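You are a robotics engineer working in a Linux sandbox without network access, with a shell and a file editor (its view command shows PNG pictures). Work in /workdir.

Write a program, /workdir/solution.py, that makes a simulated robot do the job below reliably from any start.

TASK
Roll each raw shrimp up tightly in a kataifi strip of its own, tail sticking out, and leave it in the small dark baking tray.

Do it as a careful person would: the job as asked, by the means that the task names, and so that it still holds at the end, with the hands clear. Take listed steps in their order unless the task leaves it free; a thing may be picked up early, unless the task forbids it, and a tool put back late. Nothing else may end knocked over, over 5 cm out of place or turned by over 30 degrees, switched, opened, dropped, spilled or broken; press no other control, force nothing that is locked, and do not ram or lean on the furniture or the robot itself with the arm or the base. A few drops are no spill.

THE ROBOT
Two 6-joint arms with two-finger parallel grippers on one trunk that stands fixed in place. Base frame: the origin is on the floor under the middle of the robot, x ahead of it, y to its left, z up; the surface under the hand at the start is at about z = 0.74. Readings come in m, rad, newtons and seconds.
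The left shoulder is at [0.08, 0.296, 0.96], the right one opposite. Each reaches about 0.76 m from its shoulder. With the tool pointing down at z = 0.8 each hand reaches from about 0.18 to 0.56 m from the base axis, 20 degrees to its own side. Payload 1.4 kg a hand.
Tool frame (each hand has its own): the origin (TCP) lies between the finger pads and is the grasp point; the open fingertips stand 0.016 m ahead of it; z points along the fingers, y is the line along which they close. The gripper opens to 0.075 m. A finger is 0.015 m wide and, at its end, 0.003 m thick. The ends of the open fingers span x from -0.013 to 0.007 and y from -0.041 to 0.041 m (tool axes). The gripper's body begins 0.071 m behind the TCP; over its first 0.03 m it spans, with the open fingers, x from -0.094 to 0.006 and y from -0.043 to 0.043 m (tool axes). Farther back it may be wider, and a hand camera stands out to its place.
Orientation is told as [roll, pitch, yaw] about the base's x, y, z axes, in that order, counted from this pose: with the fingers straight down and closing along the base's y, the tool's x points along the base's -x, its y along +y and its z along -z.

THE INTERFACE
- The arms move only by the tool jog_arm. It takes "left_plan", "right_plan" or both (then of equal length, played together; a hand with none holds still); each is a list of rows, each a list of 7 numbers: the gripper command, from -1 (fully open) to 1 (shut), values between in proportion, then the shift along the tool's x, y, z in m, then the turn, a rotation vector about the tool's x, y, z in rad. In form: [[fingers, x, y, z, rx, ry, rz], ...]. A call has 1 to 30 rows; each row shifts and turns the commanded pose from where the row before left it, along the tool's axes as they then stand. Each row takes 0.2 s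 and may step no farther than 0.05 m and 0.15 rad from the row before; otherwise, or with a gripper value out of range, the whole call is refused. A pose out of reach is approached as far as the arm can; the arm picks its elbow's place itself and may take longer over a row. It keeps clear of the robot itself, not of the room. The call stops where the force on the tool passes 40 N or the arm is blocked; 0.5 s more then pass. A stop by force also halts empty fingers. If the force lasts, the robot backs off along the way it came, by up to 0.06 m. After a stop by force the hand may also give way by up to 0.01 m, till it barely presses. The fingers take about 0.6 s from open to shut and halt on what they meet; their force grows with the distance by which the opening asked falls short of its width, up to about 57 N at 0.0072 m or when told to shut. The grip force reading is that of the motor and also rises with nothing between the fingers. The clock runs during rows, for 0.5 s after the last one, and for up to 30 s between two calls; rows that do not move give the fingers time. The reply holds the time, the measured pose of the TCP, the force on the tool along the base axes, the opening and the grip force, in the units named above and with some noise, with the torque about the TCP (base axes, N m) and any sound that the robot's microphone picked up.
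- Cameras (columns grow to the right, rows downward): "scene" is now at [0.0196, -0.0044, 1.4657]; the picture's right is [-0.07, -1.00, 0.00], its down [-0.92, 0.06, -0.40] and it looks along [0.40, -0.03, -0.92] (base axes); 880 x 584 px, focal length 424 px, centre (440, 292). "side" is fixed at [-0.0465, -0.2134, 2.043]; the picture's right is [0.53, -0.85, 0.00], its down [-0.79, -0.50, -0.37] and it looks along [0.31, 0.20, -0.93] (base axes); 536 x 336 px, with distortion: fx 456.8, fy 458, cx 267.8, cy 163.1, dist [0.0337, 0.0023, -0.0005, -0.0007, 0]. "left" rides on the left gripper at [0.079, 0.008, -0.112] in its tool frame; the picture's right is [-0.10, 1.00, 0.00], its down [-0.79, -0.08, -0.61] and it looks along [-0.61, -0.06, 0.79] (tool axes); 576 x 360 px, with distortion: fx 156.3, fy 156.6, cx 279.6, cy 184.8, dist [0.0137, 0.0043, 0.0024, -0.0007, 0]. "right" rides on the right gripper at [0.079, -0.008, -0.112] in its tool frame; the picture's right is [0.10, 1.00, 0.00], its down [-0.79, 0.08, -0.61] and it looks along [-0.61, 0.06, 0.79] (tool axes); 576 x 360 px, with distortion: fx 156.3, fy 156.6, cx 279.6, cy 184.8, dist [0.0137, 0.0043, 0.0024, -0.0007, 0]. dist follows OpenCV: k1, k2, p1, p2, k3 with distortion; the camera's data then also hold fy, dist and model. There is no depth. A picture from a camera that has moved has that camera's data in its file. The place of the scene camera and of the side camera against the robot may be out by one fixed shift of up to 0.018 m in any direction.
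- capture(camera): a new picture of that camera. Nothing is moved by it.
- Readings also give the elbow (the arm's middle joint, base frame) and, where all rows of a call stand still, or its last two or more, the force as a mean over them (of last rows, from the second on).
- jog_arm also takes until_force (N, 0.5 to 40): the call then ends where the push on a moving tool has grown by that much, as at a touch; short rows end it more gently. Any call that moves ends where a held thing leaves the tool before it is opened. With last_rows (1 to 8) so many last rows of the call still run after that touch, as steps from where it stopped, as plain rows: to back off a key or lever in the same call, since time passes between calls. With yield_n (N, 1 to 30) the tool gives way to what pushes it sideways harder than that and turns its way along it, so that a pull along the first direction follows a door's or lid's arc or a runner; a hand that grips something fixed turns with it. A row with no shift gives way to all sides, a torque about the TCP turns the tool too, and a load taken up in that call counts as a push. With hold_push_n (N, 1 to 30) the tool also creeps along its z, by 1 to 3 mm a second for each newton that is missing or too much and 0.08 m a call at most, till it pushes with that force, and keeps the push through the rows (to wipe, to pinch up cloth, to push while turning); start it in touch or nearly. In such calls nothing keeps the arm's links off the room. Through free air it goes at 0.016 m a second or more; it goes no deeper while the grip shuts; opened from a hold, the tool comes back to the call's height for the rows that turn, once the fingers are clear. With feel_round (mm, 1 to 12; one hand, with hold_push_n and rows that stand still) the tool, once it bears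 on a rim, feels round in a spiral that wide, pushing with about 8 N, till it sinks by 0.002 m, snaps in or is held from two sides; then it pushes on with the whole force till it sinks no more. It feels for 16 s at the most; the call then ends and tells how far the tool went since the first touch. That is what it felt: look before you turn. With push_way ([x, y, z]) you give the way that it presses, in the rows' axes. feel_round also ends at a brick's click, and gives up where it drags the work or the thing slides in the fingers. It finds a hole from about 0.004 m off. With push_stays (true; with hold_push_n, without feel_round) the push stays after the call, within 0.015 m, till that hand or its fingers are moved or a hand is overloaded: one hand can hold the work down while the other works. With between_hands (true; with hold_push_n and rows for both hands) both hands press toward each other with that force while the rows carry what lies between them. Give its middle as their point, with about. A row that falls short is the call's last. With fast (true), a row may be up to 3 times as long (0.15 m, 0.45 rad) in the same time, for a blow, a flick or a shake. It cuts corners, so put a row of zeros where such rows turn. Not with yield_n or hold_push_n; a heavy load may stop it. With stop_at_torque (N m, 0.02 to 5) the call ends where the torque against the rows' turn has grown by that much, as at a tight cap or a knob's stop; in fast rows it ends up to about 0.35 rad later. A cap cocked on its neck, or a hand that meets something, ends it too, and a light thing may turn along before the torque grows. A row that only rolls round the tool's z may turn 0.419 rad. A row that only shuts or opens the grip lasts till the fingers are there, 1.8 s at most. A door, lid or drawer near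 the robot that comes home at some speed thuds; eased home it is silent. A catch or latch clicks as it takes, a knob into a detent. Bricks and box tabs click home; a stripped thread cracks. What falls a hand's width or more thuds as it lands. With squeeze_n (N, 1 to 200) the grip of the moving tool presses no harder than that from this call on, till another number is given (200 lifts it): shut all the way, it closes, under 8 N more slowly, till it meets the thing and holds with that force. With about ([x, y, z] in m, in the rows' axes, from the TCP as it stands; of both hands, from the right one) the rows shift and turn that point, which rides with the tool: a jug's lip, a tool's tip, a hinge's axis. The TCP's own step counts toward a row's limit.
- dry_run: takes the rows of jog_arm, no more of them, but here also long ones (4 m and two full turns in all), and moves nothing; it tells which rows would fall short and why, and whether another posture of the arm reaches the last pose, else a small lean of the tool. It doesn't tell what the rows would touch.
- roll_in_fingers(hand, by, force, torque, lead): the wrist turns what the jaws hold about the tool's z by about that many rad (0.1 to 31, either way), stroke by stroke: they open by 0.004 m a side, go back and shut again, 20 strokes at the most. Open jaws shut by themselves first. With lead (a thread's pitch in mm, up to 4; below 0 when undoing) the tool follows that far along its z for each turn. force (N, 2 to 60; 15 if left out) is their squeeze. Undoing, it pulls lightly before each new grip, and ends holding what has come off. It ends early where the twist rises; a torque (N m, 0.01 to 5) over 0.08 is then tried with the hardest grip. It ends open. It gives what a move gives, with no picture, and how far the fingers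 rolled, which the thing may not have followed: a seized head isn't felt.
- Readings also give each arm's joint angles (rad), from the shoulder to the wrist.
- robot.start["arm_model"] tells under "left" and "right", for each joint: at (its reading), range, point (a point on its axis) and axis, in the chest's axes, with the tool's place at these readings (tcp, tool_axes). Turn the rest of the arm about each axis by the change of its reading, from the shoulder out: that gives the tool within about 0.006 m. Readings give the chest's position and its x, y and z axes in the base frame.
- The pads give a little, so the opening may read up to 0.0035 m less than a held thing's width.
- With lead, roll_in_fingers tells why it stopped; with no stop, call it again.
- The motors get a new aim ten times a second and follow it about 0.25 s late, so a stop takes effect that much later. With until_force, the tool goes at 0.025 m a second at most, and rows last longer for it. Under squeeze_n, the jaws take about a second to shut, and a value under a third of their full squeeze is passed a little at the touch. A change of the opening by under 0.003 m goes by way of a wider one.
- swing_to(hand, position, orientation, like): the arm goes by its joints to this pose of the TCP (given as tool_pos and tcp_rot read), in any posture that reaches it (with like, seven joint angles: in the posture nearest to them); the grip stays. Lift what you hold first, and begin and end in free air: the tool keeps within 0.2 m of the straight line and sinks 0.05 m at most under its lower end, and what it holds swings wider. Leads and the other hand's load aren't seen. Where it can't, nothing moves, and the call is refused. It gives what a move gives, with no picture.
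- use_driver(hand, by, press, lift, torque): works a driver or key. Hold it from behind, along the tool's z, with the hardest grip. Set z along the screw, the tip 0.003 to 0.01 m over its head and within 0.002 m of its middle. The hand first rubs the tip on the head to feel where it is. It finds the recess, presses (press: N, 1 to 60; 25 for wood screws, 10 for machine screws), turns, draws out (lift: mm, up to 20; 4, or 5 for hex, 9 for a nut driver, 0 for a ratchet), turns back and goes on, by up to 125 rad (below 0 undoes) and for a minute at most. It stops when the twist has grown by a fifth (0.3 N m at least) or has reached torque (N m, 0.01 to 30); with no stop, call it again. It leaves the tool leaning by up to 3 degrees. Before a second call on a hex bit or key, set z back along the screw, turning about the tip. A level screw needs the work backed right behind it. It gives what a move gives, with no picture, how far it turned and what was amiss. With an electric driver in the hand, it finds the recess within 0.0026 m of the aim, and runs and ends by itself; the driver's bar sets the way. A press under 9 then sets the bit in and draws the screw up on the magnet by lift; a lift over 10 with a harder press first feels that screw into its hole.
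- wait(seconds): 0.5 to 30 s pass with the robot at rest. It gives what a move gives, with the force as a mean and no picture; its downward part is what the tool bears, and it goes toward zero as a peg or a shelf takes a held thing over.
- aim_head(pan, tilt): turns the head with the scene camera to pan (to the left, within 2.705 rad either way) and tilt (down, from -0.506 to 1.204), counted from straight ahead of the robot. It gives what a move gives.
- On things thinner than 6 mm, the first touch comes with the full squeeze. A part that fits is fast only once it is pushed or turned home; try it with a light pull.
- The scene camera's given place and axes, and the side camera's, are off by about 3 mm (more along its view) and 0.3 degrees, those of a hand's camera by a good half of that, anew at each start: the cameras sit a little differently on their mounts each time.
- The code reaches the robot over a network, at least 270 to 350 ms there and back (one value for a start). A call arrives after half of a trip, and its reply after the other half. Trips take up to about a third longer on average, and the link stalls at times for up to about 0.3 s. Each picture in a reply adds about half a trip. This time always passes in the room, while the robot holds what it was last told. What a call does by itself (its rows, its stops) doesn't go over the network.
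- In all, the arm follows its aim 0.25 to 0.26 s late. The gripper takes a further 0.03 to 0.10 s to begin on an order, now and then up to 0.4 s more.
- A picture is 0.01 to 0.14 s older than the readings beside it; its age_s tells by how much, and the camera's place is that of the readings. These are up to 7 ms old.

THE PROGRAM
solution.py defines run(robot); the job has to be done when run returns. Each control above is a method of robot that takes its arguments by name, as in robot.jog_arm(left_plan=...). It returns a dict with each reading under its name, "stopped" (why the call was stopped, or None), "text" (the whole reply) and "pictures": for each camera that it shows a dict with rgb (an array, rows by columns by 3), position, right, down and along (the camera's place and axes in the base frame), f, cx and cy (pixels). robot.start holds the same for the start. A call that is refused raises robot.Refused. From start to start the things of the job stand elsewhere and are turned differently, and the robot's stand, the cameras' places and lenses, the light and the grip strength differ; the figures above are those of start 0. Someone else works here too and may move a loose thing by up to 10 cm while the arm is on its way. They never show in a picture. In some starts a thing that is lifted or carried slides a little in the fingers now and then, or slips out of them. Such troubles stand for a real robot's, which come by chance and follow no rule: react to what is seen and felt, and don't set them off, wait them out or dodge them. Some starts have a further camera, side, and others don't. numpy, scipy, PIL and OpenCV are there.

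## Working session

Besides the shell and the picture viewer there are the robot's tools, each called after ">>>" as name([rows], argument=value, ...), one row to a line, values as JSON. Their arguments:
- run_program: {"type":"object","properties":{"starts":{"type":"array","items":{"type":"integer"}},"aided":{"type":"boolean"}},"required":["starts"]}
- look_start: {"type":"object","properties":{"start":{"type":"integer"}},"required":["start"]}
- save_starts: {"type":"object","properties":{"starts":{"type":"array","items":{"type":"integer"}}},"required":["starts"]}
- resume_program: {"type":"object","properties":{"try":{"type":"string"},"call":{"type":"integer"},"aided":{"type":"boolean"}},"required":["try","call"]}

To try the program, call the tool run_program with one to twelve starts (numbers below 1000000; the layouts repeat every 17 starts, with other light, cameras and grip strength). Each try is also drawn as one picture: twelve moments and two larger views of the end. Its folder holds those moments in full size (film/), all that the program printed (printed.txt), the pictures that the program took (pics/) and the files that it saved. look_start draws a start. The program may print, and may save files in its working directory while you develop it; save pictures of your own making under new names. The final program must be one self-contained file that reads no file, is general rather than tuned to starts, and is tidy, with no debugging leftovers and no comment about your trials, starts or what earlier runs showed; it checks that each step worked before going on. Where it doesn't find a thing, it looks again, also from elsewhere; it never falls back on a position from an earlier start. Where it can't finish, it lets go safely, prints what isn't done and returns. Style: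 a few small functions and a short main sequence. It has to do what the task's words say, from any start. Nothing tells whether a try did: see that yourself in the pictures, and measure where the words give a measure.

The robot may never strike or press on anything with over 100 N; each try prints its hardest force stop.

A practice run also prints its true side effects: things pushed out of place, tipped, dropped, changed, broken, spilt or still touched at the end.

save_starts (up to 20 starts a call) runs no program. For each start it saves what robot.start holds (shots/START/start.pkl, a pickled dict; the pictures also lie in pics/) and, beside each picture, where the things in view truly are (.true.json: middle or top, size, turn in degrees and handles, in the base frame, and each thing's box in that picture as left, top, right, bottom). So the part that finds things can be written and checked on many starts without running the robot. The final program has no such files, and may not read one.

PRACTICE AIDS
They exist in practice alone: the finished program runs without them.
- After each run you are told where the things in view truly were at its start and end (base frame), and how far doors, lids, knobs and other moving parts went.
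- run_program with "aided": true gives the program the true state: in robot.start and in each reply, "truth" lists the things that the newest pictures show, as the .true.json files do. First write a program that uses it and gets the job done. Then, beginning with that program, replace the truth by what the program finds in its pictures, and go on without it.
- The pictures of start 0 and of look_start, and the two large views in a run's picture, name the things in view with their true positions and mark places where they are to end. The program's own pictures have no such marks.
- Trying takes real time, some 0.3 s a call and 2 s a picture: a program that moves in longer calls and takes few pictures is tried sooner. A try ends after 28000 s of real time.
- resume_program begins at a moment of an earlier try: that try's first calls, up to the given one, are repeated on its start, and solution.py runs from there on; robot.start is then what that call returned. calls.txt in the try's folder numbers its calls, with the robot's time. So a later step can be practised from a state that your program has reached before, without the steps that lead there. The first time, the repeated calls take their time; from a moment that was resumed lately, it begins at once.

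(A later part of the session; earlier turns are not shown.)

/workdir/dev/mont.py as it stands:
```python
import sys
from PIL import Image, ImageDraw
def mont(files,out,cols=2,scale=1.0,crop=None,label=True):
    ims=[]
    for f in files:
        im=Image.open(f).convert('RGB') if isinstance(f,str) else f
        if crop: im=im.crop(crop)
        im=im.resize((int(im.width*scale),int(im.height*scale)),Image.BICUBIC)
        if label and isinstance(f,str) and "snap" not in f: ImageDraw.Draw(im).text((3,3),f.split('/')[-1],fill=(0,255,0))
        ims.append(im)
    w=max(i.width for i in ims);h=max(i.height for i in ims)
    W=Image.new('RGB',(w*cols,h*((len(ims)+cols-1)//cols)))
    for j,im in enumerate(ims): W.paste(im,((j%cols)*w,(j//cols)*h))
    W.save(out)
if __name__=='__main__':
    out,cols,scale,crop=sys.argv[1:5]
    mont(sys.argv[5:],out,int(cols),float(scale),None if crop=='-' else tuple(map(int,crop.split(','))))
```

View /workdir/v/a.png

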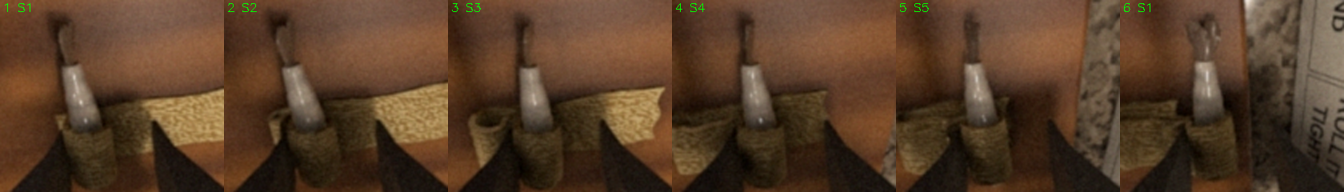

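```bash
cd /workdir; ls; ls dev runs; cat dev/b.sh; cat dev/p0_head.py
```

```text
dev
pics
runs
shots
solution.py
start0
v
dev:
an1.py
an2.py
an3.py
an4.py
an5.py
b.sh
cal1.py
cal2.py
cal3.py
cal4.py
cal5.py
cam.py
common.py
dbg.py
e11.py
e12.py
e13.py
e14.py
e15.py
fake.py
fit.py
lay.py
lib0.py
mont.py
old
p0_head.py
p1_arm.py
p3_roll.py
reach.py
reach2.py
see.sh
tab.py
variant.txt

runs:
002_start4
003_start4
004_start1
005_start4
006_start12
007_start12
008_start12
009_start12
010_start0
010_start13
010_start15
011_start1
011_start13
011_start15
012_start0
012_start10
012_start13
012_start15
012_start2
012_start7
013_start10
013_start13
013_start15
013_start2
013_start7
014_start12
014_start13
014_start15
014_start4
015_start0
015_start11
015_start12
015_start13
015_start14
015_start15
015_start3
015_start4
016_start12
017_start12
018_start12
019_start12
020_start12
021_start12
022_start11
022_start12
022_start15
022_start28
022_start29
022_start32
022_start46
022_start63
023_start12
cd /workdir/dev; cat p0_head.py p1_arm.py $(ls p2_*.py 2>/dev/null) p3_roll.py dbg.py $1.py > ../solution.py; shift; [ -n "$1" ] && python3 fake.py "$@" && tail -${TL:-5} /tmp/f/log.txt
"""Roll each shrimp up in its own kataifi strip and leave the rolls in the baking tray."""
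import cv2
import numpy as np
from scipy import ndimage
from scipy.spatial.transform import Rotation

rad = np.radians
UP = np.array([0.0, 0.0, 1.0])
DOWN_POSE = np.diag([-1.0, 1.0, -1.0])
TIP = np.array([-0.003, 0.0, 0.016])       # middle of the fingertips in the tool frame
OPEN = 0.075
WRIST_LAG = np.array([0, 0, 0, 0.45, 0.45, 0.45])          # in rows, behind the big joints
STICTION = rad([0.08, 0.2, 0.15, 0.5, 0.5, 0.5])
LEAST_ELBOW = rad(28)
ERROR_SPREAD = np.repeat([0.01, 0.06, 0.012, 0.001, 0.003], 3)   # big joints, wrist, base, camera place, camera turn

COUNTER_Z, BOARD_Z = 0.740, 0.762
BOARD_SIZE = np.array([0.26, 0.30])
STRIP_LENGTH, STRIP_WIDTH, STRIP_THICK = 0.23, 0.038, 0.002
SHRIMP_LENGTH, SHRIMP_RADIUS = 0.095, 0.0105
LEAN = rad(10)


# ---------------------------------------------------------------- geometry

def turn(vector):
    return Rotation.from_rotvec(vector).as_matrix()


def turn_of(matrix):
    return Rotation.from_matrix(matrix).as_rotvec()


def unit(vector):
    return vector / np.linalg.norm(vector, axis=-1, keepdims=True)


def heading(angle):
    return np.array([np.cos(angle), np.sin(angle), 0.0])


def wrapped(angle, period=2 * np.pi):
    return (angle + period / 2) % period - period / 2


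def squared_up(matrix):
    u, _, vt = np.linalg.svd(matrix)
    return u @ vt


def pose(point, yaw, tilt=0.0, lean=0.0):
    """Fingertip place and attitude: tilt leans the hand along its closing line, lean toward its camera."""
    return np.array([*point, yaw, tilt, lean], float)


def raised(place, by):
    return place + np.r_[UP * by, 0, 0, 0]


def attitude(place):
    return Rotation.from_euler("ZXY", [place[3], -place[4], -place[5]]).as_matrix() @ DOWN_POSE


class Frame:
    """A level frame: a point, and a heading along which its first axis runs."""

    def __init__(self, point, yaw):
        self.point, self.yaw = np.array(point, float), float(yaw)
        self.axes = turn(UP * yaw)

    def at(self, along=0.0, across=0.0, up=0.0):
        return self.point + self.axes @ [along, across, up]

    def local(self, points):
        return (points - self.point) @ self.axes


class View:
    """A picture with the place and the lens of its camera."""

    def __init__(self, picture):
        self.rgb = np.asarray(picture["rgb"], np.float32)
        self.position = np.array(picture["position"], float)
        self.axes = squared_up(np.array([picture["right"], picture["down"], picture["along"]], float).T)
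        self.lens = np.array([[picture["f"], 0, picture["cx"]], [0, picture.get("fy", picture["f"]), picture["cy"]],
                              [0, 0, 1]], float)
        self.distortion = np.array(picture.get("dist", np.zeros(5)), float)

    def pixels(self, points):
        x, y, z = np.moveaxis((points - self.position) @ self.axes, -1, 0)
        x, y = (np.clip(v / np.maximum(z, 1e-4), -3, 3) for v in (x, y))
        k1, k2, p1, p2, k3 = self.distortion
        r2 = x * x + y * y
        gain = 1 + r2 * (k1 + r2 * (k2 + r2 * k3))
        x, y = x * gain + 2 * p1 * x * y + p2 * (r2 + 2 * x * x), y * gain + p1 * (r2 + 2 * y * y) + 2 * p2 * x * y
        return np.stack([x, y], -1) * self.lens.diagonal()[:2] + self.lens[:2, 2]

    def rays(self, pixels):
        """Directions through these pixels, in the camera's own axes."""
        flat = cv2.undistortPoints(np.float64(pixels).reshape(-1, 1, 2), self.lens, self.distortion)[:, 0]
        return np.c_[flat, np.ones(len(flat))]

    def colours(self, points):
        """Colours seen at a grid of points; black outside the picture."""
        return cv2.remap(self.rgb, self.pixels(points).astype(np.float32), None, cv2.INTER_LINEAR)


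def grid(frame, along, across, cell):
    """Points of a level grid in this frame, between the given bounds."""
    a, b = np.meshgrid(np.arange(*along, cell), np.arange(*across, cell), indexing="ij")
    return frame.point + a[..., None] * frame.axes[:, 0] + b[..., None] * frame.axes[:, 1]


def redness(rgb):
    return np.log((rgb[..., 0] + 4) / (rgb[..., 1] + 4))


def board_corners(board, margin=0.0):
    return np.array([board.at(*(BOARD_SIZE / 2 + margin) * signs) for signs in ((-1, -1), (1, -1), (1, 1), (-1, 1))])


def board_edges(view, board, reach):
    """Where the wood ends within so many pixels of the board's sides: their numbers, and rays in the camera's axes."""
    wood = view.colours(grid(board, (-0.1, 0.1), (-0.12, 0.12), 0.005)).reshape(-1, 3)
    ratio = np.exp(0.45 * np.percentile(redness(wood[wood[:, 0] >= min(40, wood[:, 0].max())]), 60))
    picture = cv2.GaussianBlur(view.rgb, (0, 0), 0.7)
    picture = picture[..., 0] - ratio * picture[..., 1]
    corners, steps, sides, pixels = board_corners(board), np.arange(-reach - 5, reach + 5.1, 0.5), [], [np.zeros((0, 2))]
    for side, (start, end) in enumerate(zip(corners, np.roll(corners, -1, 0))):
        if np.cross(end - start, view.position - start)[2] < -0.001:
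            continue                       # seen from outside, the board's flank blurs its edge
        line = view.pixels(start + np.linspace(0.04, 0.96, 60)[:, None] * (end - start))
        outward = unit(np.gradient(line, axis=0) + 1e-9) @ [[0, 1], [-1, 0]]
        spots = line[:, None] + steps[:, None] * outward[:, None]
        red = ndimage.map_coordinates(picture, spots[..., ::-1].transpose(2, 0, 1), order=1, cval=np.nan)
        spans = np.lib.stride_tricks.sliding_window_view(red, 21, axis=1)
        inner, outer = spans[..., 2:8].mean(2), spans[..., 13:].mean(2)
        beyond = np.fmax.accumulate(outer[:, ::-1], axis=1)[:, ::-1]
        drop = np.nan_to_num(inner - np.clip(outer + beyond, 0, None) + (spans[..., 9] - spans[..., 11]) / 2)
        for row, best in enumerate(drop.argmax(1)):
            high, low = inner[row, best], outer[row, best]
            if drop[row, best] > 8 and high > 8 and low < 0.25 * high and beyond[row, best] < 0.5 * high:
                past = np.clip((spans[row, best, 5:16] - low) / (high - low), 0, 1).sum() - 5.5
                sides.append(side)
                pixels.append(spots[row, best + 10][None] + 0.5 * past * outward[row])
    return np.array(sides, int), unit(view.rays(np.vstack(pixels))) if sides else np.zeros((0, 3))


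def edge_misses(position, axes, sides, rays, board):
    """The angles by which these rays of a camera pass their sides of the board."""
    corners = board_corners(board) - position
    return np.sum(rays @ axes.T * unit(np.cross(np.roll(corners, -1, 0), corners))[sides], axis=1)


def robust_fit(misses, values, spread, scales):
    """The values that make most misses small; spread tells how far from zero each is expected."""
    for scale in scales:
        now = misses(values)
        slopes = np.array([misses(values + 1e-6 * e) - now for e in np.eye(len(values))]).T / 1e-6
        weights = 1 / (1 + (now / scale) ** 2) ** 2 / 0.025 ** 2
        values = values - np.linalg.solve(slopes.T @ (slopes * weights[:, None]) + np.diag(spread ** -2.0),
                                          slopes.T @ (weights * now) + values / spread ** 2)
    return values
```

```bash
cd /workdir; cat dev/p1_arm.py; cat dev/p3_roll.py
```

```text
# ---------------------------------------------------------------- the arms

class Arm:
    """One arm, steered by where its fingertips truly are."""

    def __init__(self, robot, name):
        self.robot, self.name = robot, name
        self.side = 1 if name == "left" else -1
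        model, chest = robot.start["arm_model"][name], np.array(robot.start["chest position"])
        self.used = np.linalg.norm(model["axis"], axis=1) > 0.5
        self.zero, self.limits, self.axes = (np.array(model[k])[self.used] for k in ("at", "range", "axis"))
        self.pivots = np.array(model["point"])[self.used] + chest
        self.tool = np.array(model["tcp"]) + chest, squared_up(np.array(model["tool_axes"]).T)
        self.lever = self.forward(np.array([0, 0.4, 1.5, 1.24, 1.57, 0]))[2][:3, 3:]
        self.error = np.zeros(15)          # true minus read, in the order of ERROR_SPREAD
        self.sightings = []                # joint angles, with the board's outline as seen from there
        self.sag = np.zeros(6)             # commanded minus reached joint angles
        self.opening = OPEN
        self.read(robot.start)
        self.restart()
        view, (point, axes) = View(robot.start["pictures"][name]), self.aim
        self.mount = axes.T @ (view.position - point), axes.T @ view.axes

    def read(self, reply):
        self.reply, self.width = reply, reply[self.name + "_width"]
        axes = Rotation.from_euler("xyz", reply[self.name + "_tcp_rot"]).as_matrix() @ DOWN_POSE
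        self.joints = self.inverse(reply[self.name + "_tool_pos"], axes,
                                   np.array(reply[self.name + "_joint angles"])[self.used], 0)[0]

    def restart(self):
        """Go on from the measured pose, which a stop makes the commanded one."""
        self.aim = self.forward(self.joints)[:2]
        self.goal, self.going = self.joints, np.zeros(6)
        self.place = self.true_place(self.joints)

    def forward(self, joints):
        """TCP, tool axes and Jacobian at these joint angles."""
        axes, shift, hinges, pivots = np.eye(3), np.zeros(3), [], []
        for axis, pivot, step in zip(self.axes, self.pivots, turn(unit(self.axes) * (joints - self.zero)[:, None])):
            hinges.append(axes @ axis)
            pivots.append(axes @ pivot + shift)
            axes = axes @ step
            shift = pivots[-1] - axes @ pivot
        point = axes @ self.tool[0] + shift
        return point, axes @ self.tool[1], np.c_[np.cross(hinges, point - pivots), hinges].T

    def inverse(self, point, axes, joints, margin):
        """Joint angles for a TCP pose, this far inside their limits, and by how much they miss it."""
        weight = np.repeat([1.0, 0.2], 3)
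        for _ in range(30):
            here, turned, jacobian = self.forward(joints)
            miss = weight * np.r_[point - here, turn_of(axes @ turned.T)]
            if np.linalg.norm(miss) < 1e-5:
                break
            jacobian = jacobian * weight[:, None]
            step = np.linalg.solve(jacobian.T @ jacobian + 1e-5 * np.eye(6), jacobian.T @ miss)
            joints = joints + step * min(1.0, 0.3 / np.abs(step).max())
            if margin:
                joints = np.clip(joints, self.limits[:, 0] + margin, self.limits[:, 1] - margin)
                joints[2] = max(joints[2], LEAST_ELBOW)
        return joints, np.linalg.norm(miss)

    def solve(self, place, seed=None):
        """Joint readings that bring the fingertips to this pose, and by how much they miss it."""
        if seed is None:
            swing = -self.side * np.arctan2(*(place[:3] - self.pivots[0])[1::-1])
            seed = np.array([swing, 0.6, 1.5, 0.9, 1.5, wrapped(self.side * place[3] + swing)])
        axes, offset = attitude(place), self.error[:6]
        joints, miss = self.inverse(place[:3] - axes @ TIP - self.base_shift(self.error), axes, seed + offset, 0.1)
        return joints - offset, miss

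    def reaches(self, *places):
        return all(self.solve(place)[1] < 5e-4 for place in places)

    def base_shift(self, error):
        """Wrist errors turn the hand but hardly shift the fingertips while they point down; this makes up for it."""
        return error[6:9] - self.lever @ error[3:6]

    def true_tool(self, joints, error):
        point, axes, _ = self.forward(joints + error[:6])
        return point + self.base_shift(error), axes

    def true_camera(self, joints, error):
        point, axes = self.true_tool(joints, error)
        return point + axes @ (self.mount[0] + error[9:12]), axes @ turn(error[12:]) @ self.mount[1]

    def true_place(self, joints):
        point, axes = self.true_tool(joints, self.error)
        yaw, tilt, lean = Rotation.from_matrix(axes @ DOWN_POSE).as_euler("ZXY")
        expected = self.side * (joints[5] - joints[0])
        return pose(point + axes @ TIP, expected + wrapped(yaw - expected), -tilt, -lean)

    def rows(self, goals, widths, fast):
        """Rows that lead each joint by its lag and friction, so that the fingertips keep to the path."""
        goals = np.vstack([goals[:1], goals, goals[-1:], goals[-1:]])
        speeds = (goals[1:-1] - goals[:-2]) * 0.5 if fast else (goals[2:] - goals[:-2]) / 2
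        goals = goals[1:-1] if fast else (goals[2:] + 4 * goals[1:-1] + goals[:-2]) / 6
        rows = []
        for goal, speed, width in zip(goals, speeds, widths + widths[-1:]):
            self.going = np.clip(self.going + speed / STICTION, -1, 1)
            point, axes, _ = self.forward(goal + WRIST_LAG * speed + STICTION * self.going + self.sag)
            shift, swing = self.aim[1].T @ (point - self.aim[0]), turn_of(self.aim[1].T @ axes)
            parts = int(max(np.linalg.norm(shift) / 0.049, np.linalg.norm(swing) / 0.148) / (3 if fast else 1)) + 1
            for part in range(parts):
                piece = turn(swing * part / parts).T @ shift / parts
                rows.append([float(1 - 2 * width / OPEN), *map(float, piece), *map(float, swing / parts)])
            self.aim = point, axes
        return rows

    def play(self, rows, **options):
        self.read(self.robot.jog_arm(**{self.name + "_plan": rows}, **options))
        if self.reply["stopped"] or "short" in self.reply["text"]:
            note("STOP", self.name, self.reply["stopped"], [l for l in self.reply["text"].split("\n") if "short" in l])
            self.restart()
            return False
        return True

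    def follow(self, goals, widths, free, fast=False):
        """Play these joint goals and openings, one for each row. True if nothing stopped the arm."""
        self.goal, self.opening, first = goals[-1], widths[-1], 0
        while first < len(goals) - 1:
            count, before = 28, (self.aim, self.going)
            while len(rows := self.rows(goals[first:first + count + 1], widths[first:first + count + 1], fast)) > 30:
                count, (self.aim, self.going) = count - 1, before
            if not self.play(rows, fast=fast):
                return False
            first += count
        if free:
            self.sag += 0.25 * np.clip(self.goal - self.joints, -0.02, 0.02)
        return True

    def move(self, *places, opening=None, step=0.02, swing=0.07, free=False, fast=False):
        """Move along straight legs through these poses; an opening of 0 keeps the grip shut."""
        goals, widths = [self.goal], [self.opening]
        for place, width in zip(places, np.broadcast_to(self.opening if opening is None else opening, len(places))):
            leg, before = place - self.place, widths[-1]
            leg[3] = wrapped(leg[3])
            count = int(np.ceil(max(np.linalg.norm(leg[:3]) / step, np.linalg.norm(leg[3:]) / swing, 1e-9)))
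            for share in np.arange(1, count + 1) / count:
                goals.append(self.solve(self.place + share * leg, goals[-1])[0])
                widths.append(before + share * (width - before) if before else width)
            self.place = place
        return self.follow(np.array(goals), widths, free, fast)

    def travel(self, place, opening=None):
        """Go to a pose through free air, by the joints."""
        goal = self.solve(place)[0]
        count = int(max(np.abs(goal - self.goal).max() / 0.11, np.linalg.norm((place - self.place)[:3]) / 0.04)) + 2
        self.place = place
        return self.follow(np.linspace(self.goal, goal, count + 1),
                           [self.opening if opening is None else opening] * (count + 1), True)

    def feel(self, place):
        """Lower the hand from this pose in small steps until it bears on something; returns the true pose there."""
        self.move(place, free=True)
        idle = self.reply[self.name + "_wrist_force"][2]
        for depth in np.arange(0.002, 0.03, 0.002):
            if not self.move(raised(place, -depth)) or self.reply[self.name + "_wrist_force"][2] > idle + 7:
                break
        return self.true_place(self.joints)

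    def grip(self, opening, force=200):
        """Set the opening; 0 shuts with this force. Returns the width reached."""
        self.opening = opening
        self.play([[1 - 2 * opening / OPEN] + [0.0] * 6] * 2, squeeze_n=force)
        return self.width

    def look(self):
        """A new view from the hand's camera, put at the place where that camera truly is."""
        view = View(self.robot.capture(camera=self.name)["pictures"][self.name])
        axes = view.axes @ self.mount[1].T
        self.joints = self.inverse(view.position - axes @ self.mount[0], axes, self.joints, 0)[0]
        view.position, view.axes = self.true_camera(self.joints, self.error)
        return view

    def learn_from(self, view, board):
        """Refit the arm's errors to all its views of the board. Returns how many edge points of this view fit."""
        self.sightings.append((self.joints, view))
        for reach in (35, 15, 8, 4) if len(self.sightings) < 4 else (10, 4):
            edges = []
            for joints, seen in self.sightings:
                seen.position, seen.axes = self.true_camera(joints, self.error)
                edges.append((joints, board_edges(seen, board, reach)))

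            def misses(error):
                return np.concatenate([edge_misses(*self.true_camera(j, error), *found, board) for j, found in edges])

            self.error = robust_fit(misses, self.error, ERROR_SPREAD, np.geomspace(reach / 150, reach / 600, 4))
        self.place = self.true_place(self.goal)
        view.position, view.axes = self.true_camera(self.joints, self.error)
        return np.sum(np.abs(edge_misses(view.position, view.axes, *edges[-1][1], board)) < 0.012)


# ---------------------------------------------------------------- rolling

class Lane(Frame):
    """A strip on the board: the frame starts at the end where the roll begins and runs along the strip."""

    def __init__(self, point, yaw):
        super().__init__([*point[:2], BOARD_Z], yaw)
        self.way = np.sign(np.cos(yaw))        # 1 when the roll runs away from the robot

    def hand(self, arm, along, up, tilt=0.0, across=0.0, lean=LEAN):
        """Pose of a hand that closes along the strip and leans by tilt the way the roll runs."""
        yaw = wrapped(self.yaw, np.pi) - arm.side * np.pi / 2
        return pose(self.at(along, across, up), yaw, arm.side * self.way * tilt, lean)

    def back_finger(self, arm, along, up, tilt, opening, lean=LEAN):
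        """The same, told by the tip of the finger that trails."""
        return self.hand(arm, along + opening / 2 * np.cos(tilt), up - opening / 2 * np.sin(tilt), tilt, lean=lean)

    def around(self, arm, along, up, tilt, depth):
        """The same, with the fingertips this far past a point between them."""
        return self.hand(arm, along - depth * np.sin(tilt), up - depth * np.cos(tilt), tilt)


def scoop_end(arm, lane, overhang):
    """Pinch the end that overhangs the board from below. Returns how far along the strip it is held."""
    tilt, opening, edge = rad(-45), 0.024, overhang - 0.005
    arm.travel(lane.back_finger(arm, -0.012, 0.05, tilt, opening), opening)
    arm.move(lane.back_finger(arm, -0.007, 0.01, tilt, opening), free=True)
    arm.move(lane.back_finger(arm, -0.007, -0.008, tilt, opening), lane.back_finger(arm, edge, -0.008, tilt, opening),
             lane.back_finger(arm, edge, 0.005, tilt, opening), step=0.004)
    snap(arm, "raised")
    widths = np.linspace(opening, 0, 6)
    arm.move(*[lane.back_finger(arm, edge, 0.005, tilt, w) for w in widths], opening=widths)
    return edge, tilt


def pinch_end(arm, lane):
    """Pinch up the end that lies flat on the board. Returns how far along the strip it is held."""
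    tilt, opening, lean = rad(-5), 0.02, rad(5)
    arm.travel(lane.back_finger(arm, -0.007, 0.05, tilt, opening, lean), opening)
    arm.move(lane.back_finger(arm, -0.007, 0.008, tilt, opening, lean), free=True)
    arm.move(lane.back_finger(arm, -0.007, 0.0, tilt, opening, lean), step=0.003)
    snap(arm, "down")
    widths = np.linspace(opening, 0, 8)
    arm.move(*[lane.back_finger(arm, 0.013 - w, 0.0, tilt, w, lean) for w in widths], opening=widths)
    return 0.011, tilt


def fold_over(arm, lane, held, first_tilt, last_tilt, along):
    """Carry the pinched end up and over the shrimp, which lies this far along the strip."""
    radius, path = SHRIMP_RADIUS + STRIP_THICK / 2, []
    for angle in rad(np.arange(25, 216, 10)):
        free = along - held - radius * angle - 0.002
        tilt = np.interp(angle, rad([45, 190]), [first_tilt, last_tilt])
        path.append(lane.hand(arm, along - radius * np.sin(angle) - free * np.cos(angle),
                              radius * (1 - np.cos(angle)) + free * np.sin(angle) + 0.003, tilt))
    arm.move(*path, step=0.008)
    arm.grip(0.012)
    arm.move(path[-1] + np.r_[lane.axes @ [0.008, 0, 0.025], 0, 0, 0], step=0.008)
```

```bash
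cd /workdir; cat dev/dbg.py; cat dev/e15.py; cat dev/see.sh
```

```text
import pickle, builtins
np.set_printoptions(precision=4, suppress=True, linewidth=200)
_LOG=open('log.txt','w')
def note(*a): builtins.print(*a,file=_LOG); _LOG.flush()
def things(reply,name):
    t=reply['truth']; t=t['things'] if isinstance(t,dict) else t
    return [x for x in t if name in x['name'] and 'centre' in x]
class Spy:
    def __init__(s,r): s.r=r; s.start=r.start; s.Refused=r.Refused; s.truth=r.start.get('truth'); s.t=0
    def __getattr__(s,n):
        def f(**k):
            rep=getattr(s.r,n)(**k)
            if rep.get('truth') is not None: s.truth=rep['truth']
            s.t=rep.get('time_s',s.t); return rep
        return f
def run(robot):
    try: main(Spy(robot))
    except Exception:
        import traceback; note(traceback.format_exc()); builtins.print('EXC')
_N=[0]
def snap(arm,tag):
    e=(arm.true_place(arm.joints)-arm.place); f=arm.reply[arm.name+'_wrist_force']; v=arm.look(); _N[0]+=1; T=arm.robot.truth; x=''
    if LANE[0] is not None and T is not None:
        ln=LANE[0]; e[:3]=e[:3]@ln.axes
        for t in things({'truth':T},'raw'):
            c=ln.local(np.array(t['centre'])+0.018*heading(rad(t['yaw'])))
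            if abs(c[1])<0.05 and -.1<c[0]<.3: x+=' shr %s y%d t%d'%((c*1000).round(0).astype(int),np.degrees(wrapped(rad(t['yaw'])-ln.yaw-np.pi/2,np.pi)),t['tilt'])
        for t in things({'truth':T},'strip'):
            c=ln.local(np.array(t['own_corners'])); c=np.array([c[:2].mean(0),c[2:].mean(0)])[::int(ln.way)]
            if abs(c[0,1])<0.05: x+=' ends %s %s'%tuple((c*1000).round(0).astype(int))
    note('%d'%_N[0],tag,'t%.0f'%arm.robot.t,'w%.1f'%(arm.width*1000),'e',(e[:3]*1000).round(1),'F',np.round(f).astype(int),x)
    tip=arm.true_place(arm.joints)[:3]; c=v.pixels(tip).round().astype(int); im=cv2.resize(v.rgb[c[1]-85:c[1]+35,c[0]-70:c[0]+70],None,fx=2,fy=2,interpolation=cv2.INTER_CUBIC).clip(0,255).astype(np.uint8)
    cv2.putText(im,'%d %s'%(_N[0],tag),(3,14),0,0.5,(0,255,0)); cv2.imwrite('snap%03d.png'%_N[0],im[...,::-1]); return v
LANE=[None]
def home(a): return pose([0.28,a.side*0.30,0.99],0)
def calibrate(a,board):
    sh=[]
    for up,tilt,least in ((0.11,0,0),(0.05,20,15),(0.05,-35,0),(0.04,0,0)):
        for lean in rad(np.arange(least,40,5)):
            p=board.at(0,a.side*(0.135-0.076*np.cos(lean)-0.128*np.sin(lean))); p[0]=max(board.point[0]-0.115,np.clip(board.point[0],0.30,0.36))-0.1*np.sin(rad(tilt))*(tilt<0)
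            q=Lane(p,board.yaw).hand(a,0,up,rad(tilt),lean=lean)
            if a.reaches(q): break
        else: continue
        a.travel(q,0.02); sh.append(int(a.learn_from(a.look(),board)))
    p=board.at(0,a.side*0.005); p[0]=max(board.point[0]-0.1,np.clip(board.point[0],0.30,0.38)); ln=Lane(p,board.yaw); q=ln.hand(a,0,0.008); a.travel(raised(q,0.02),0.002)
    z=a.feel(q)[2]-BOARD_Z; a.error[8]-=z-0.0075*np.sin(LEAN); a.place=a.true_place(a.goal); F=a.reply[a.name+'_wrist_force'][2]; a.move(raised(a.place,0.06))
    note('cal',a.name,sh,np.degrees(a.error[:6]).round(1),(a.error[6:9]*1000).round(1),'touch %.1f F %.0f'%(z*1000,F))
def state(arm,tag):
    global note
    keep=note; note=lambda *a:0; e=(arm.true_place(arm.joints)-arm.place)[:3]@LANE[0].axes*1000; f=arm.reply[arm.name+'_wrist_force'][2]; snap(arm,tag); note=keep; ln=LANE[0]; T={'truth':arm.robot.truth}
    try:
        t=min(things(T,'raw'),key=lambda t:abs(ln.local(np.array(t['centre']))[1])); c=ln.local(np.array(t['centre'])+0.018*heading(rad(t['yaw'])))*1000
        k=min((ln.local(np.array(t['own_corners']))*1000 for t in things(T,'strip')),key=lambda k:abs(k[:,1].mean())); k=np.array([k[:2].mean(0),k[2:].mean(0)])[::int(ln.way)]; d=k[0]-c
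    except Exception: return tag+' ?'
    return '%s w%.0f e%.0f,%.0f F%.0f s%.0f h%.0f t%d a%.0f r%.0f L%.0f'%(tag[0],arm.width*1000,e[0],e[2],f,c[0],c[2],t['tilt'],np.degrees(np.arctan2(-d[0],-d[2]))%360,np.hypot(d[0],d[2]),k[1,0]-c[0])
def start_no():
    import os,re
    m=re.search(r'start(\d+)',os.getcwd()); return int(m.group(1)) if m else None
def fetch_true(L,s,lane,along):
    c=np.array(s['centre'])+0.018*heading(rad(s['yaw'])); c[2]=s['foot_top_z'][0]+0.005
    cand=sorted([(abs(t)*1.5+abs(l-10),f,t,l) for f in(0,180) for t in range(-40,41,10) for l in range(-20,50,10)])
    for _,f,t,l in cand:
        p=pose(c,wrapped(rad(s['yaw']+f)),rad(t),rad(l)); p[2]+=0.018*abs(np.sin(p[4]))*0.5
        if L.reaches(p,raised(p,0.06)): break
    note('pick',f,t,l); L.travel(raised(p,0.06),0.045); L.move(raised(p,0.025),free=True); L.move(p,step=0.01); L.grip(0,4); L.move(raised(p,0.07))
    q=lane.hand(L,along,p[2]-s['foot_top_z'][0]+0.002,0,lean=p[5]); L.travel(raised(q,0.04)); L.move(raised(q,0.012),free=True); L.move(q,step=0.004); L.grip(0.034); L.move(raised(q,0.04),step=0.01); snap(L,'laid')
    for k in range(2):
        s=shrimp_at(L.robot,lane)
        if abs(s-along)<0.004 or abs(s-along)>0.04: break
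        q=lane.hand(L,s,0.008); L.move(raised(q,0.03),opening=0.04); L.move(q,step=0.006); L.grip(0,4); L.move(raised(q,0.004)); q=lane.hand(L,along,0.008); L.move(raised(q,0.004),q,step=0.003); L.grip(0.034); L.move(raised(q,0.04),step=0.01); snap(L,'relaid')
def shrimp_at(robot,lane):
    c=[lane.local(np.array(t['centre'])+0.018*heading(rad(t['yaw']))) for t in things({'truth':robot.truth},'raw')]
    return min(c,key=lambda c:abs(c[1]))[0]
def setup(robot):
    L,R=Arm(robot,'left'),Arm(robot,'right'); R.travel(home(R)); L.travel(home(L)); robot.aim_head(pan=0.0,tilt=1.05); rep=robot.capture(camera='scene')
    bd=things(rep,'board')[0]; board=Frame([*bd['centre'][:2],BOARD_Z],rad(bd['yaw']+90)); lanes=[]
    for t in sorted(things(rep,'strip'),key=lambda t:-t['centre'][1]):
        c=np.array(t['own_corners']); a,b=c[:2].mean(0),c[2:].mean(0); over=-0.13-board.local(a)[0]
        if a[0]<0.275: a,b=b,a
        lanes.append(Lane(a,np.arctan2(*(b-a)[1::-1]))); lanes[-1].over=over
    return L,R,board,lanes,sorted(things(rep,'raw'),key=lambda s:s['centre'][0])
def variant():
    p='/workdir/dev/variant.txt'; v=open(p).read().split(); open(p,'w').write(' '.join(v[1:]+v[:1])); return v[0]
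def brief(arm,tag=''):
    ln=LANE[0]; T={'truth':arm.robot.truth}; P=arm.true_place(arm.joints); e=(P-arm.place)[:3]@ln.axes*1000; f=arm.reply.get(arm.name+'_wrist_force',[0,0,0])[2]; tip=ln.local(P[:3])*1000
    try:
        t=min(things(T,'raw'),key=lambda t:abs(ln.local(np.array(t['centre']))[1])); c=ln.local(np.array(t['centre'])+0.018*heading(rad(t['yaw'])))*1000
        k=min((ln.local(np.array(t['own_corners']))*1000 for t in things(T,'strip')),key=lambda k:abs(k[:,1].mean())); k=np.array([k[:2].mean(0),k[2:].mean(0)])[::int(ln.way)]; d=k[0]-c
    except Exception: return tag+' ?'
    return '%s w%.0f tip%.0f,%.0f F%.0f s%.0f h%.0f y%d t%d a%.0f r%.0f L%.0f'%(tag,arm.width*1000,tip[0],tip[2],f,c[0],c[2],np.degrees(wrapped(rad(t['yaw'])-ln.yaw-np.pi/2,np.pi)),t['tilt'],np.degrees(np.arctan2(-d[0],-d[2]))%360,np.hypot(d[0],d[2]),k[1,0]-c[0])
def quiet_snap(arm,tag):
    global note
    keep=note; note=lambda *a:0; snap(arm,tag); note=keep
def resumed(robot,n,deg,mm):
    import json,glob
    now=robot.start; robot.start=pickle.load(open(f'/workdir/shots/{n}/start.pkl','rb')); a=Arm(robot,'left'); a.error[:6]=rad(deg); a.error[6:9]=np.array(mm)/1000
    a.read(robot.wait(seconds=0.5)); a.restart(); a.opening=a.width
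    T={'truth':json.load(open(f'/workdir/shots/{n}/pics/000_side.true.json' if glob.glob(f'/workdir/shots/{n}/pics/000_side.true.json') else f'/workdir/shots/{n}/pics/000_scene.true.json'))['things']}
    t=max(things(T,'strip'),key=lambda t:t['centre'][1]); c=np.array(t['own_corners']); p,q=c[:2].mean(0),c[2:].mean(0); LANE[0]=lane=Lane(p,np.arctan2(*(q-p)[1::-1]))
    for k in range(4):
        a.move(lane.hand(a,0.05+0.02*(k%2),0.05+0.01*(k%2),rad(-20+10*(k%2)))); a.sag+=(0.9,0.5,0.4,0.3)[k]*(a.goal-a.joints)
    note('resumed',p,np.degrees(a.sag).round(1),brief(a)); return a,lane
_brief=brief
def brief(arm,tag=''):
    x=_brief(arm,tag); return x if '?' not in x else x+' a0 L150'
def stroke_path(r,tilt,gamma,b0,b1):
    g=2*r*np.sin(gamma); loc=[]
    for x,lo,hi in ((g/2+0.003,b0,tilt),(g/2,tilt,tilt+gamma),(-g/2,tilt-gamma,tilt),(-g/2-0.003,tilt,b1)):
        for b in np.linspace(lo,hi,20): loc.append([x*np.cos(tilt)-r*np.sin(b),-x*np.sin(tilt)-r*np.cos(b)])
    loc=np.array(loc); run=np.r_[0,np.cumsum(np.linalg.norm(np.diff(loc,axis=0),axis=1))]
    return g,run,np.c_[run-loc[:,0],r-loc[:,1]+0.05*run]
def tuck(a,lane,s):
    w=0.025
    for k in range(4):
        s=shrimp_at(a.robot,lane); t0,t1=rad(-30),rad(35); h=w/2+0.0005
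        while t0<0 and not a.reaches(lane.around(a,s,0.02,t0,0),lane.around(a,s,0.04,t0,0)): t0+=rad(3)
        while t1>0 and not a.reaches(lane.around(a,s+0.005,0.02,t1,0),lane.around(a,s+0.005,0.04,t1,0)): t1-=rad(3)
        gap=0.016; side=np.r_[lane.axes@[np.cos(t0),0,-np.sin(t0)],0,0,0]*(gap/2-0.004)
        p0=lane.around(a,s,h,t0,-0.001); a.move(lane.around(a,s,h,t0,-0.028)+side,opening=w+gap,free=True,swing=0.1); a.move(p0+side,step=0.007); a.move(p0,opening=w+0.008,step=0.001)
        w=a.grip(0,4); ds=0.3*w/2*(t1-t0)
        a.move(*[lane.around(a,s+u*ds,h+0.003*min(1,3*np.sin(np.pi*u)),t0+u*(t1-t0),-0.001) for u in np.linspace(0,1,18)[1:]]); s+=ds
        w=max(0.025,a.width); y=brief(a,'%d..%d'%tuple(np.degrees([t0,t1]))); a.grip(w+0.007); a.move(lane.around(a,s,h,t1,-0.03),step=0.006,opening=w+0.014); x=brief(a,'open'); note(y,'|',x)
        ang=int(x.split(' a')[1].split()[0])
        if ang>340 or ang<100: return True
def remaining(a): return int(brief(a).split(' L')[1])/1000
def main(robot):
    n=start_no(); mode,loss,extra={12:('open',25,0),29:('shut',20,0),46:('flick',15,0),63:('open',18,'creep'),15:('open',18,0),32:('flick',10,0),11:('shut',14,0),28:('flick',20,'press')}.get(n,('open',25,0)); loss/=1000; note('variant',n,mode,loss,extra)
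    L,R,board,lanes,shr=setup(robot); a=L; calibrate(a,board); lane=LANE[0]=lanes[0]
    fetch_true(a,shr[0],lane,0.065); s=shrimp_at(robot,lane)
    for k in range(3):
        held,tilt=scoop_end(a,lane,lane.over) if lane.way>0 else pinch_end(a,lane)
        a.grip(0)
        if a.width>0.0008: break
        a.grip(0.02); a.move(raised(a.place,0.04))
    fold_over(a,lane,held,tilt,rad(20 if lane.way>0 else 35),s); note(brief(a,'folded'))
    if not tuck(a,lane,s) and n: quiet_snap(a,"fail"); return
    s=shrimp_at(robot,lane); to=min(s,0.33-lane.point[0]) if lane.point[0]<0.30 else 0.035
    q=lane.hand(a,s,0.013); a.move(raised(q,0.03),opening=0.04,free=True); a.move(q,step=0.006); a.grip(0,4); q=lane.hand(a,to,0.0135); a.move(raised(a.place,0.003),raised(q,0.003),q,step=0.005); a.grip(0.036); a.move(raised(q,0.03),step=0.008); note(brief(a,'dragged'))
    tilt=rad(-15); caught=False; robot.jog_arm(left_plan=[[1-2*0.036/OPEN]+[0.]*6],squeeze_n=200)
    for k in range(7):
        s=shrimp_at(robot,lane); left=remaining(a); r=0.0135+0.0022*max(0,0.152-left)/0.09
        g,run,p=stroke_path(r,tilt,rad(40),rad(-108),rad(8)); final=left<run[-1]+0.004
        d=np.r_[0,np.cumsum(np.linalg.norm(np.diff(p,axis=0),axis=1))]; u=np.linspace(0,1,22); u=(u+0.35*np.clip((u-0.8)/0.2,0,1)**2)/1.35 if mode=='flick' else u
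        p=np.c_[np.interp(u*d[-1],d,p[:,0]),np.interp(u*d[-1],d,p[:,1])]; path=[lane.hand(a,s+x,z,tilt) for x,z in p]
        tipat=lane.local(a.place[:3])[0]
        if not caught or tipat>s+p[0,0]+0.006:
            a.move(raised(a.place,0.03-lane.local(a.place[:3])[2]+0.012),step=0.01); s=shrimp_at(robot,lane); path=[lane.hand(a,s+x,z,tilt) for x,z in p]
            a.move(lane.hand(a,s+p[0,0]-0.008,0.042,tilt),opening=g,free=True); a.move(lane.hand(a,s+p[0,0]-0.006,p[0,1]+0.002,tilt),free=True,step=0.008)
        elif s+p[0,0]-tipat>0.008 or mode=='shut': a.move(lane.hand(a,s+p[0,0]-0.001,p[0,1],tilt),opening=g,step=0.004)
        e=s+run[-1]; x,z=s+p[-1,0],p[-1,1]; r+=0.0012; top=''; w=g
        if mode=='shut' or extra and k==1:
            a.move(*path,opening=g,step=0.05); path=[]; top=brief(a,'top')
            if extra=='creep':
                for _ in range(3): robot.wait(seconds=30)
            if extra=='press': a.move(raised(a.place,-0.005),step=0.001); robot.wait(seconds=5); top+=brief(a,' pressed')
            if extra:
                a.move(raised(a.place,0.018),step=0.003); robot.wait(seconds=2); note(k,top,'|',brief(a,'free')); extra=0; caught=False; continue
            if not final:
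                ws=np.linspace(g,0.001,5)[1:]; a.move(*[lane.hand(a,x-(g-v)/2*np.cos(tilt),z+(g-v)/2*np.sin(tilt),tilt) for v in ws],opening=ws,step=0.05); w=0.001; x-=g/2*np.cos(tilt); z+=g/2*np.sin(tilt)
        if final: W=2*r+loss+0.008; land=e-loss-r+W/2; hop=[lane.hand(a,x+0.012,z+0.008,tilt),lane.hand(a,land,z+0.008,tilt),lane.hand(a,land,0.006+W/2*0.26,tilt)]; ws=[g]*(len(path)-2)+[W]*(3+min(2,len(path)))
        else: land=e-loss-r-0.003-w/2; hop=[lane.hand(a,x+(0.015 if mode=='flick' else 0.002),z+0.008,tilt),lane.hand(a,land,z+0.006,tilt),lane.hand(a,land,0.007+w/2*0.26,tilt)]; ws=[w]*(len(path)+3)
        a.move(*path,*hop,opening=ws,step=0.2,fast=True); c=brief(a,'catch'); robot.wait(seconds=1); note(k,'from %.0f to %.0f land %.0f'%(s*1000,e*1000,land*1000),top,'|',c,'|',brief(a,'then')); quiet_snap(a,'catch%d'%k); caught=True
        if final: break
    s=shrimp_at(robot,lane); a.move(lane.around(a,s+0.003,r,tilt,0.002),opening=2*r+0.014,step=0.003); a.grip(0,4); note(brief(a,'pinched')); quiet_snap(a,'pinched')
    q=lane.around(a,0.06,r,tilt,0.002); a.move(raised(a.place,0.03),raised(q,0.03),step=0.008); quiet_snap(a,'carried'); q=lane.around(a,0.05,r,rad(20),0.002); a.move(raised(q,0.02),q,step=0.004); note(brief(a,'down')); quiet_snap(a,'down')
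    a.grip(a.width+0.008); note(brief(a,'loose')); a.move(raised(q,0.04),step=0.004); robot.wait(seconds=3); note(brief(a,'free')); quiet_snap(a,'free')
cd /workdir; R=runs/$1; [ -z "$NOLOG" ] && cat $R/log.txt | cut -c1-220 | sed -E 's/ +/ /g; s/\[ /[/g'; tail -1 $R/calls.txt | cut -c1-60
python3 dev/mont.py v/${OUT:-a}.png ${2:-7} ${4:-0.8} - $(ls $R/snap*.png | sed -n "${3:-1,99}p")
```

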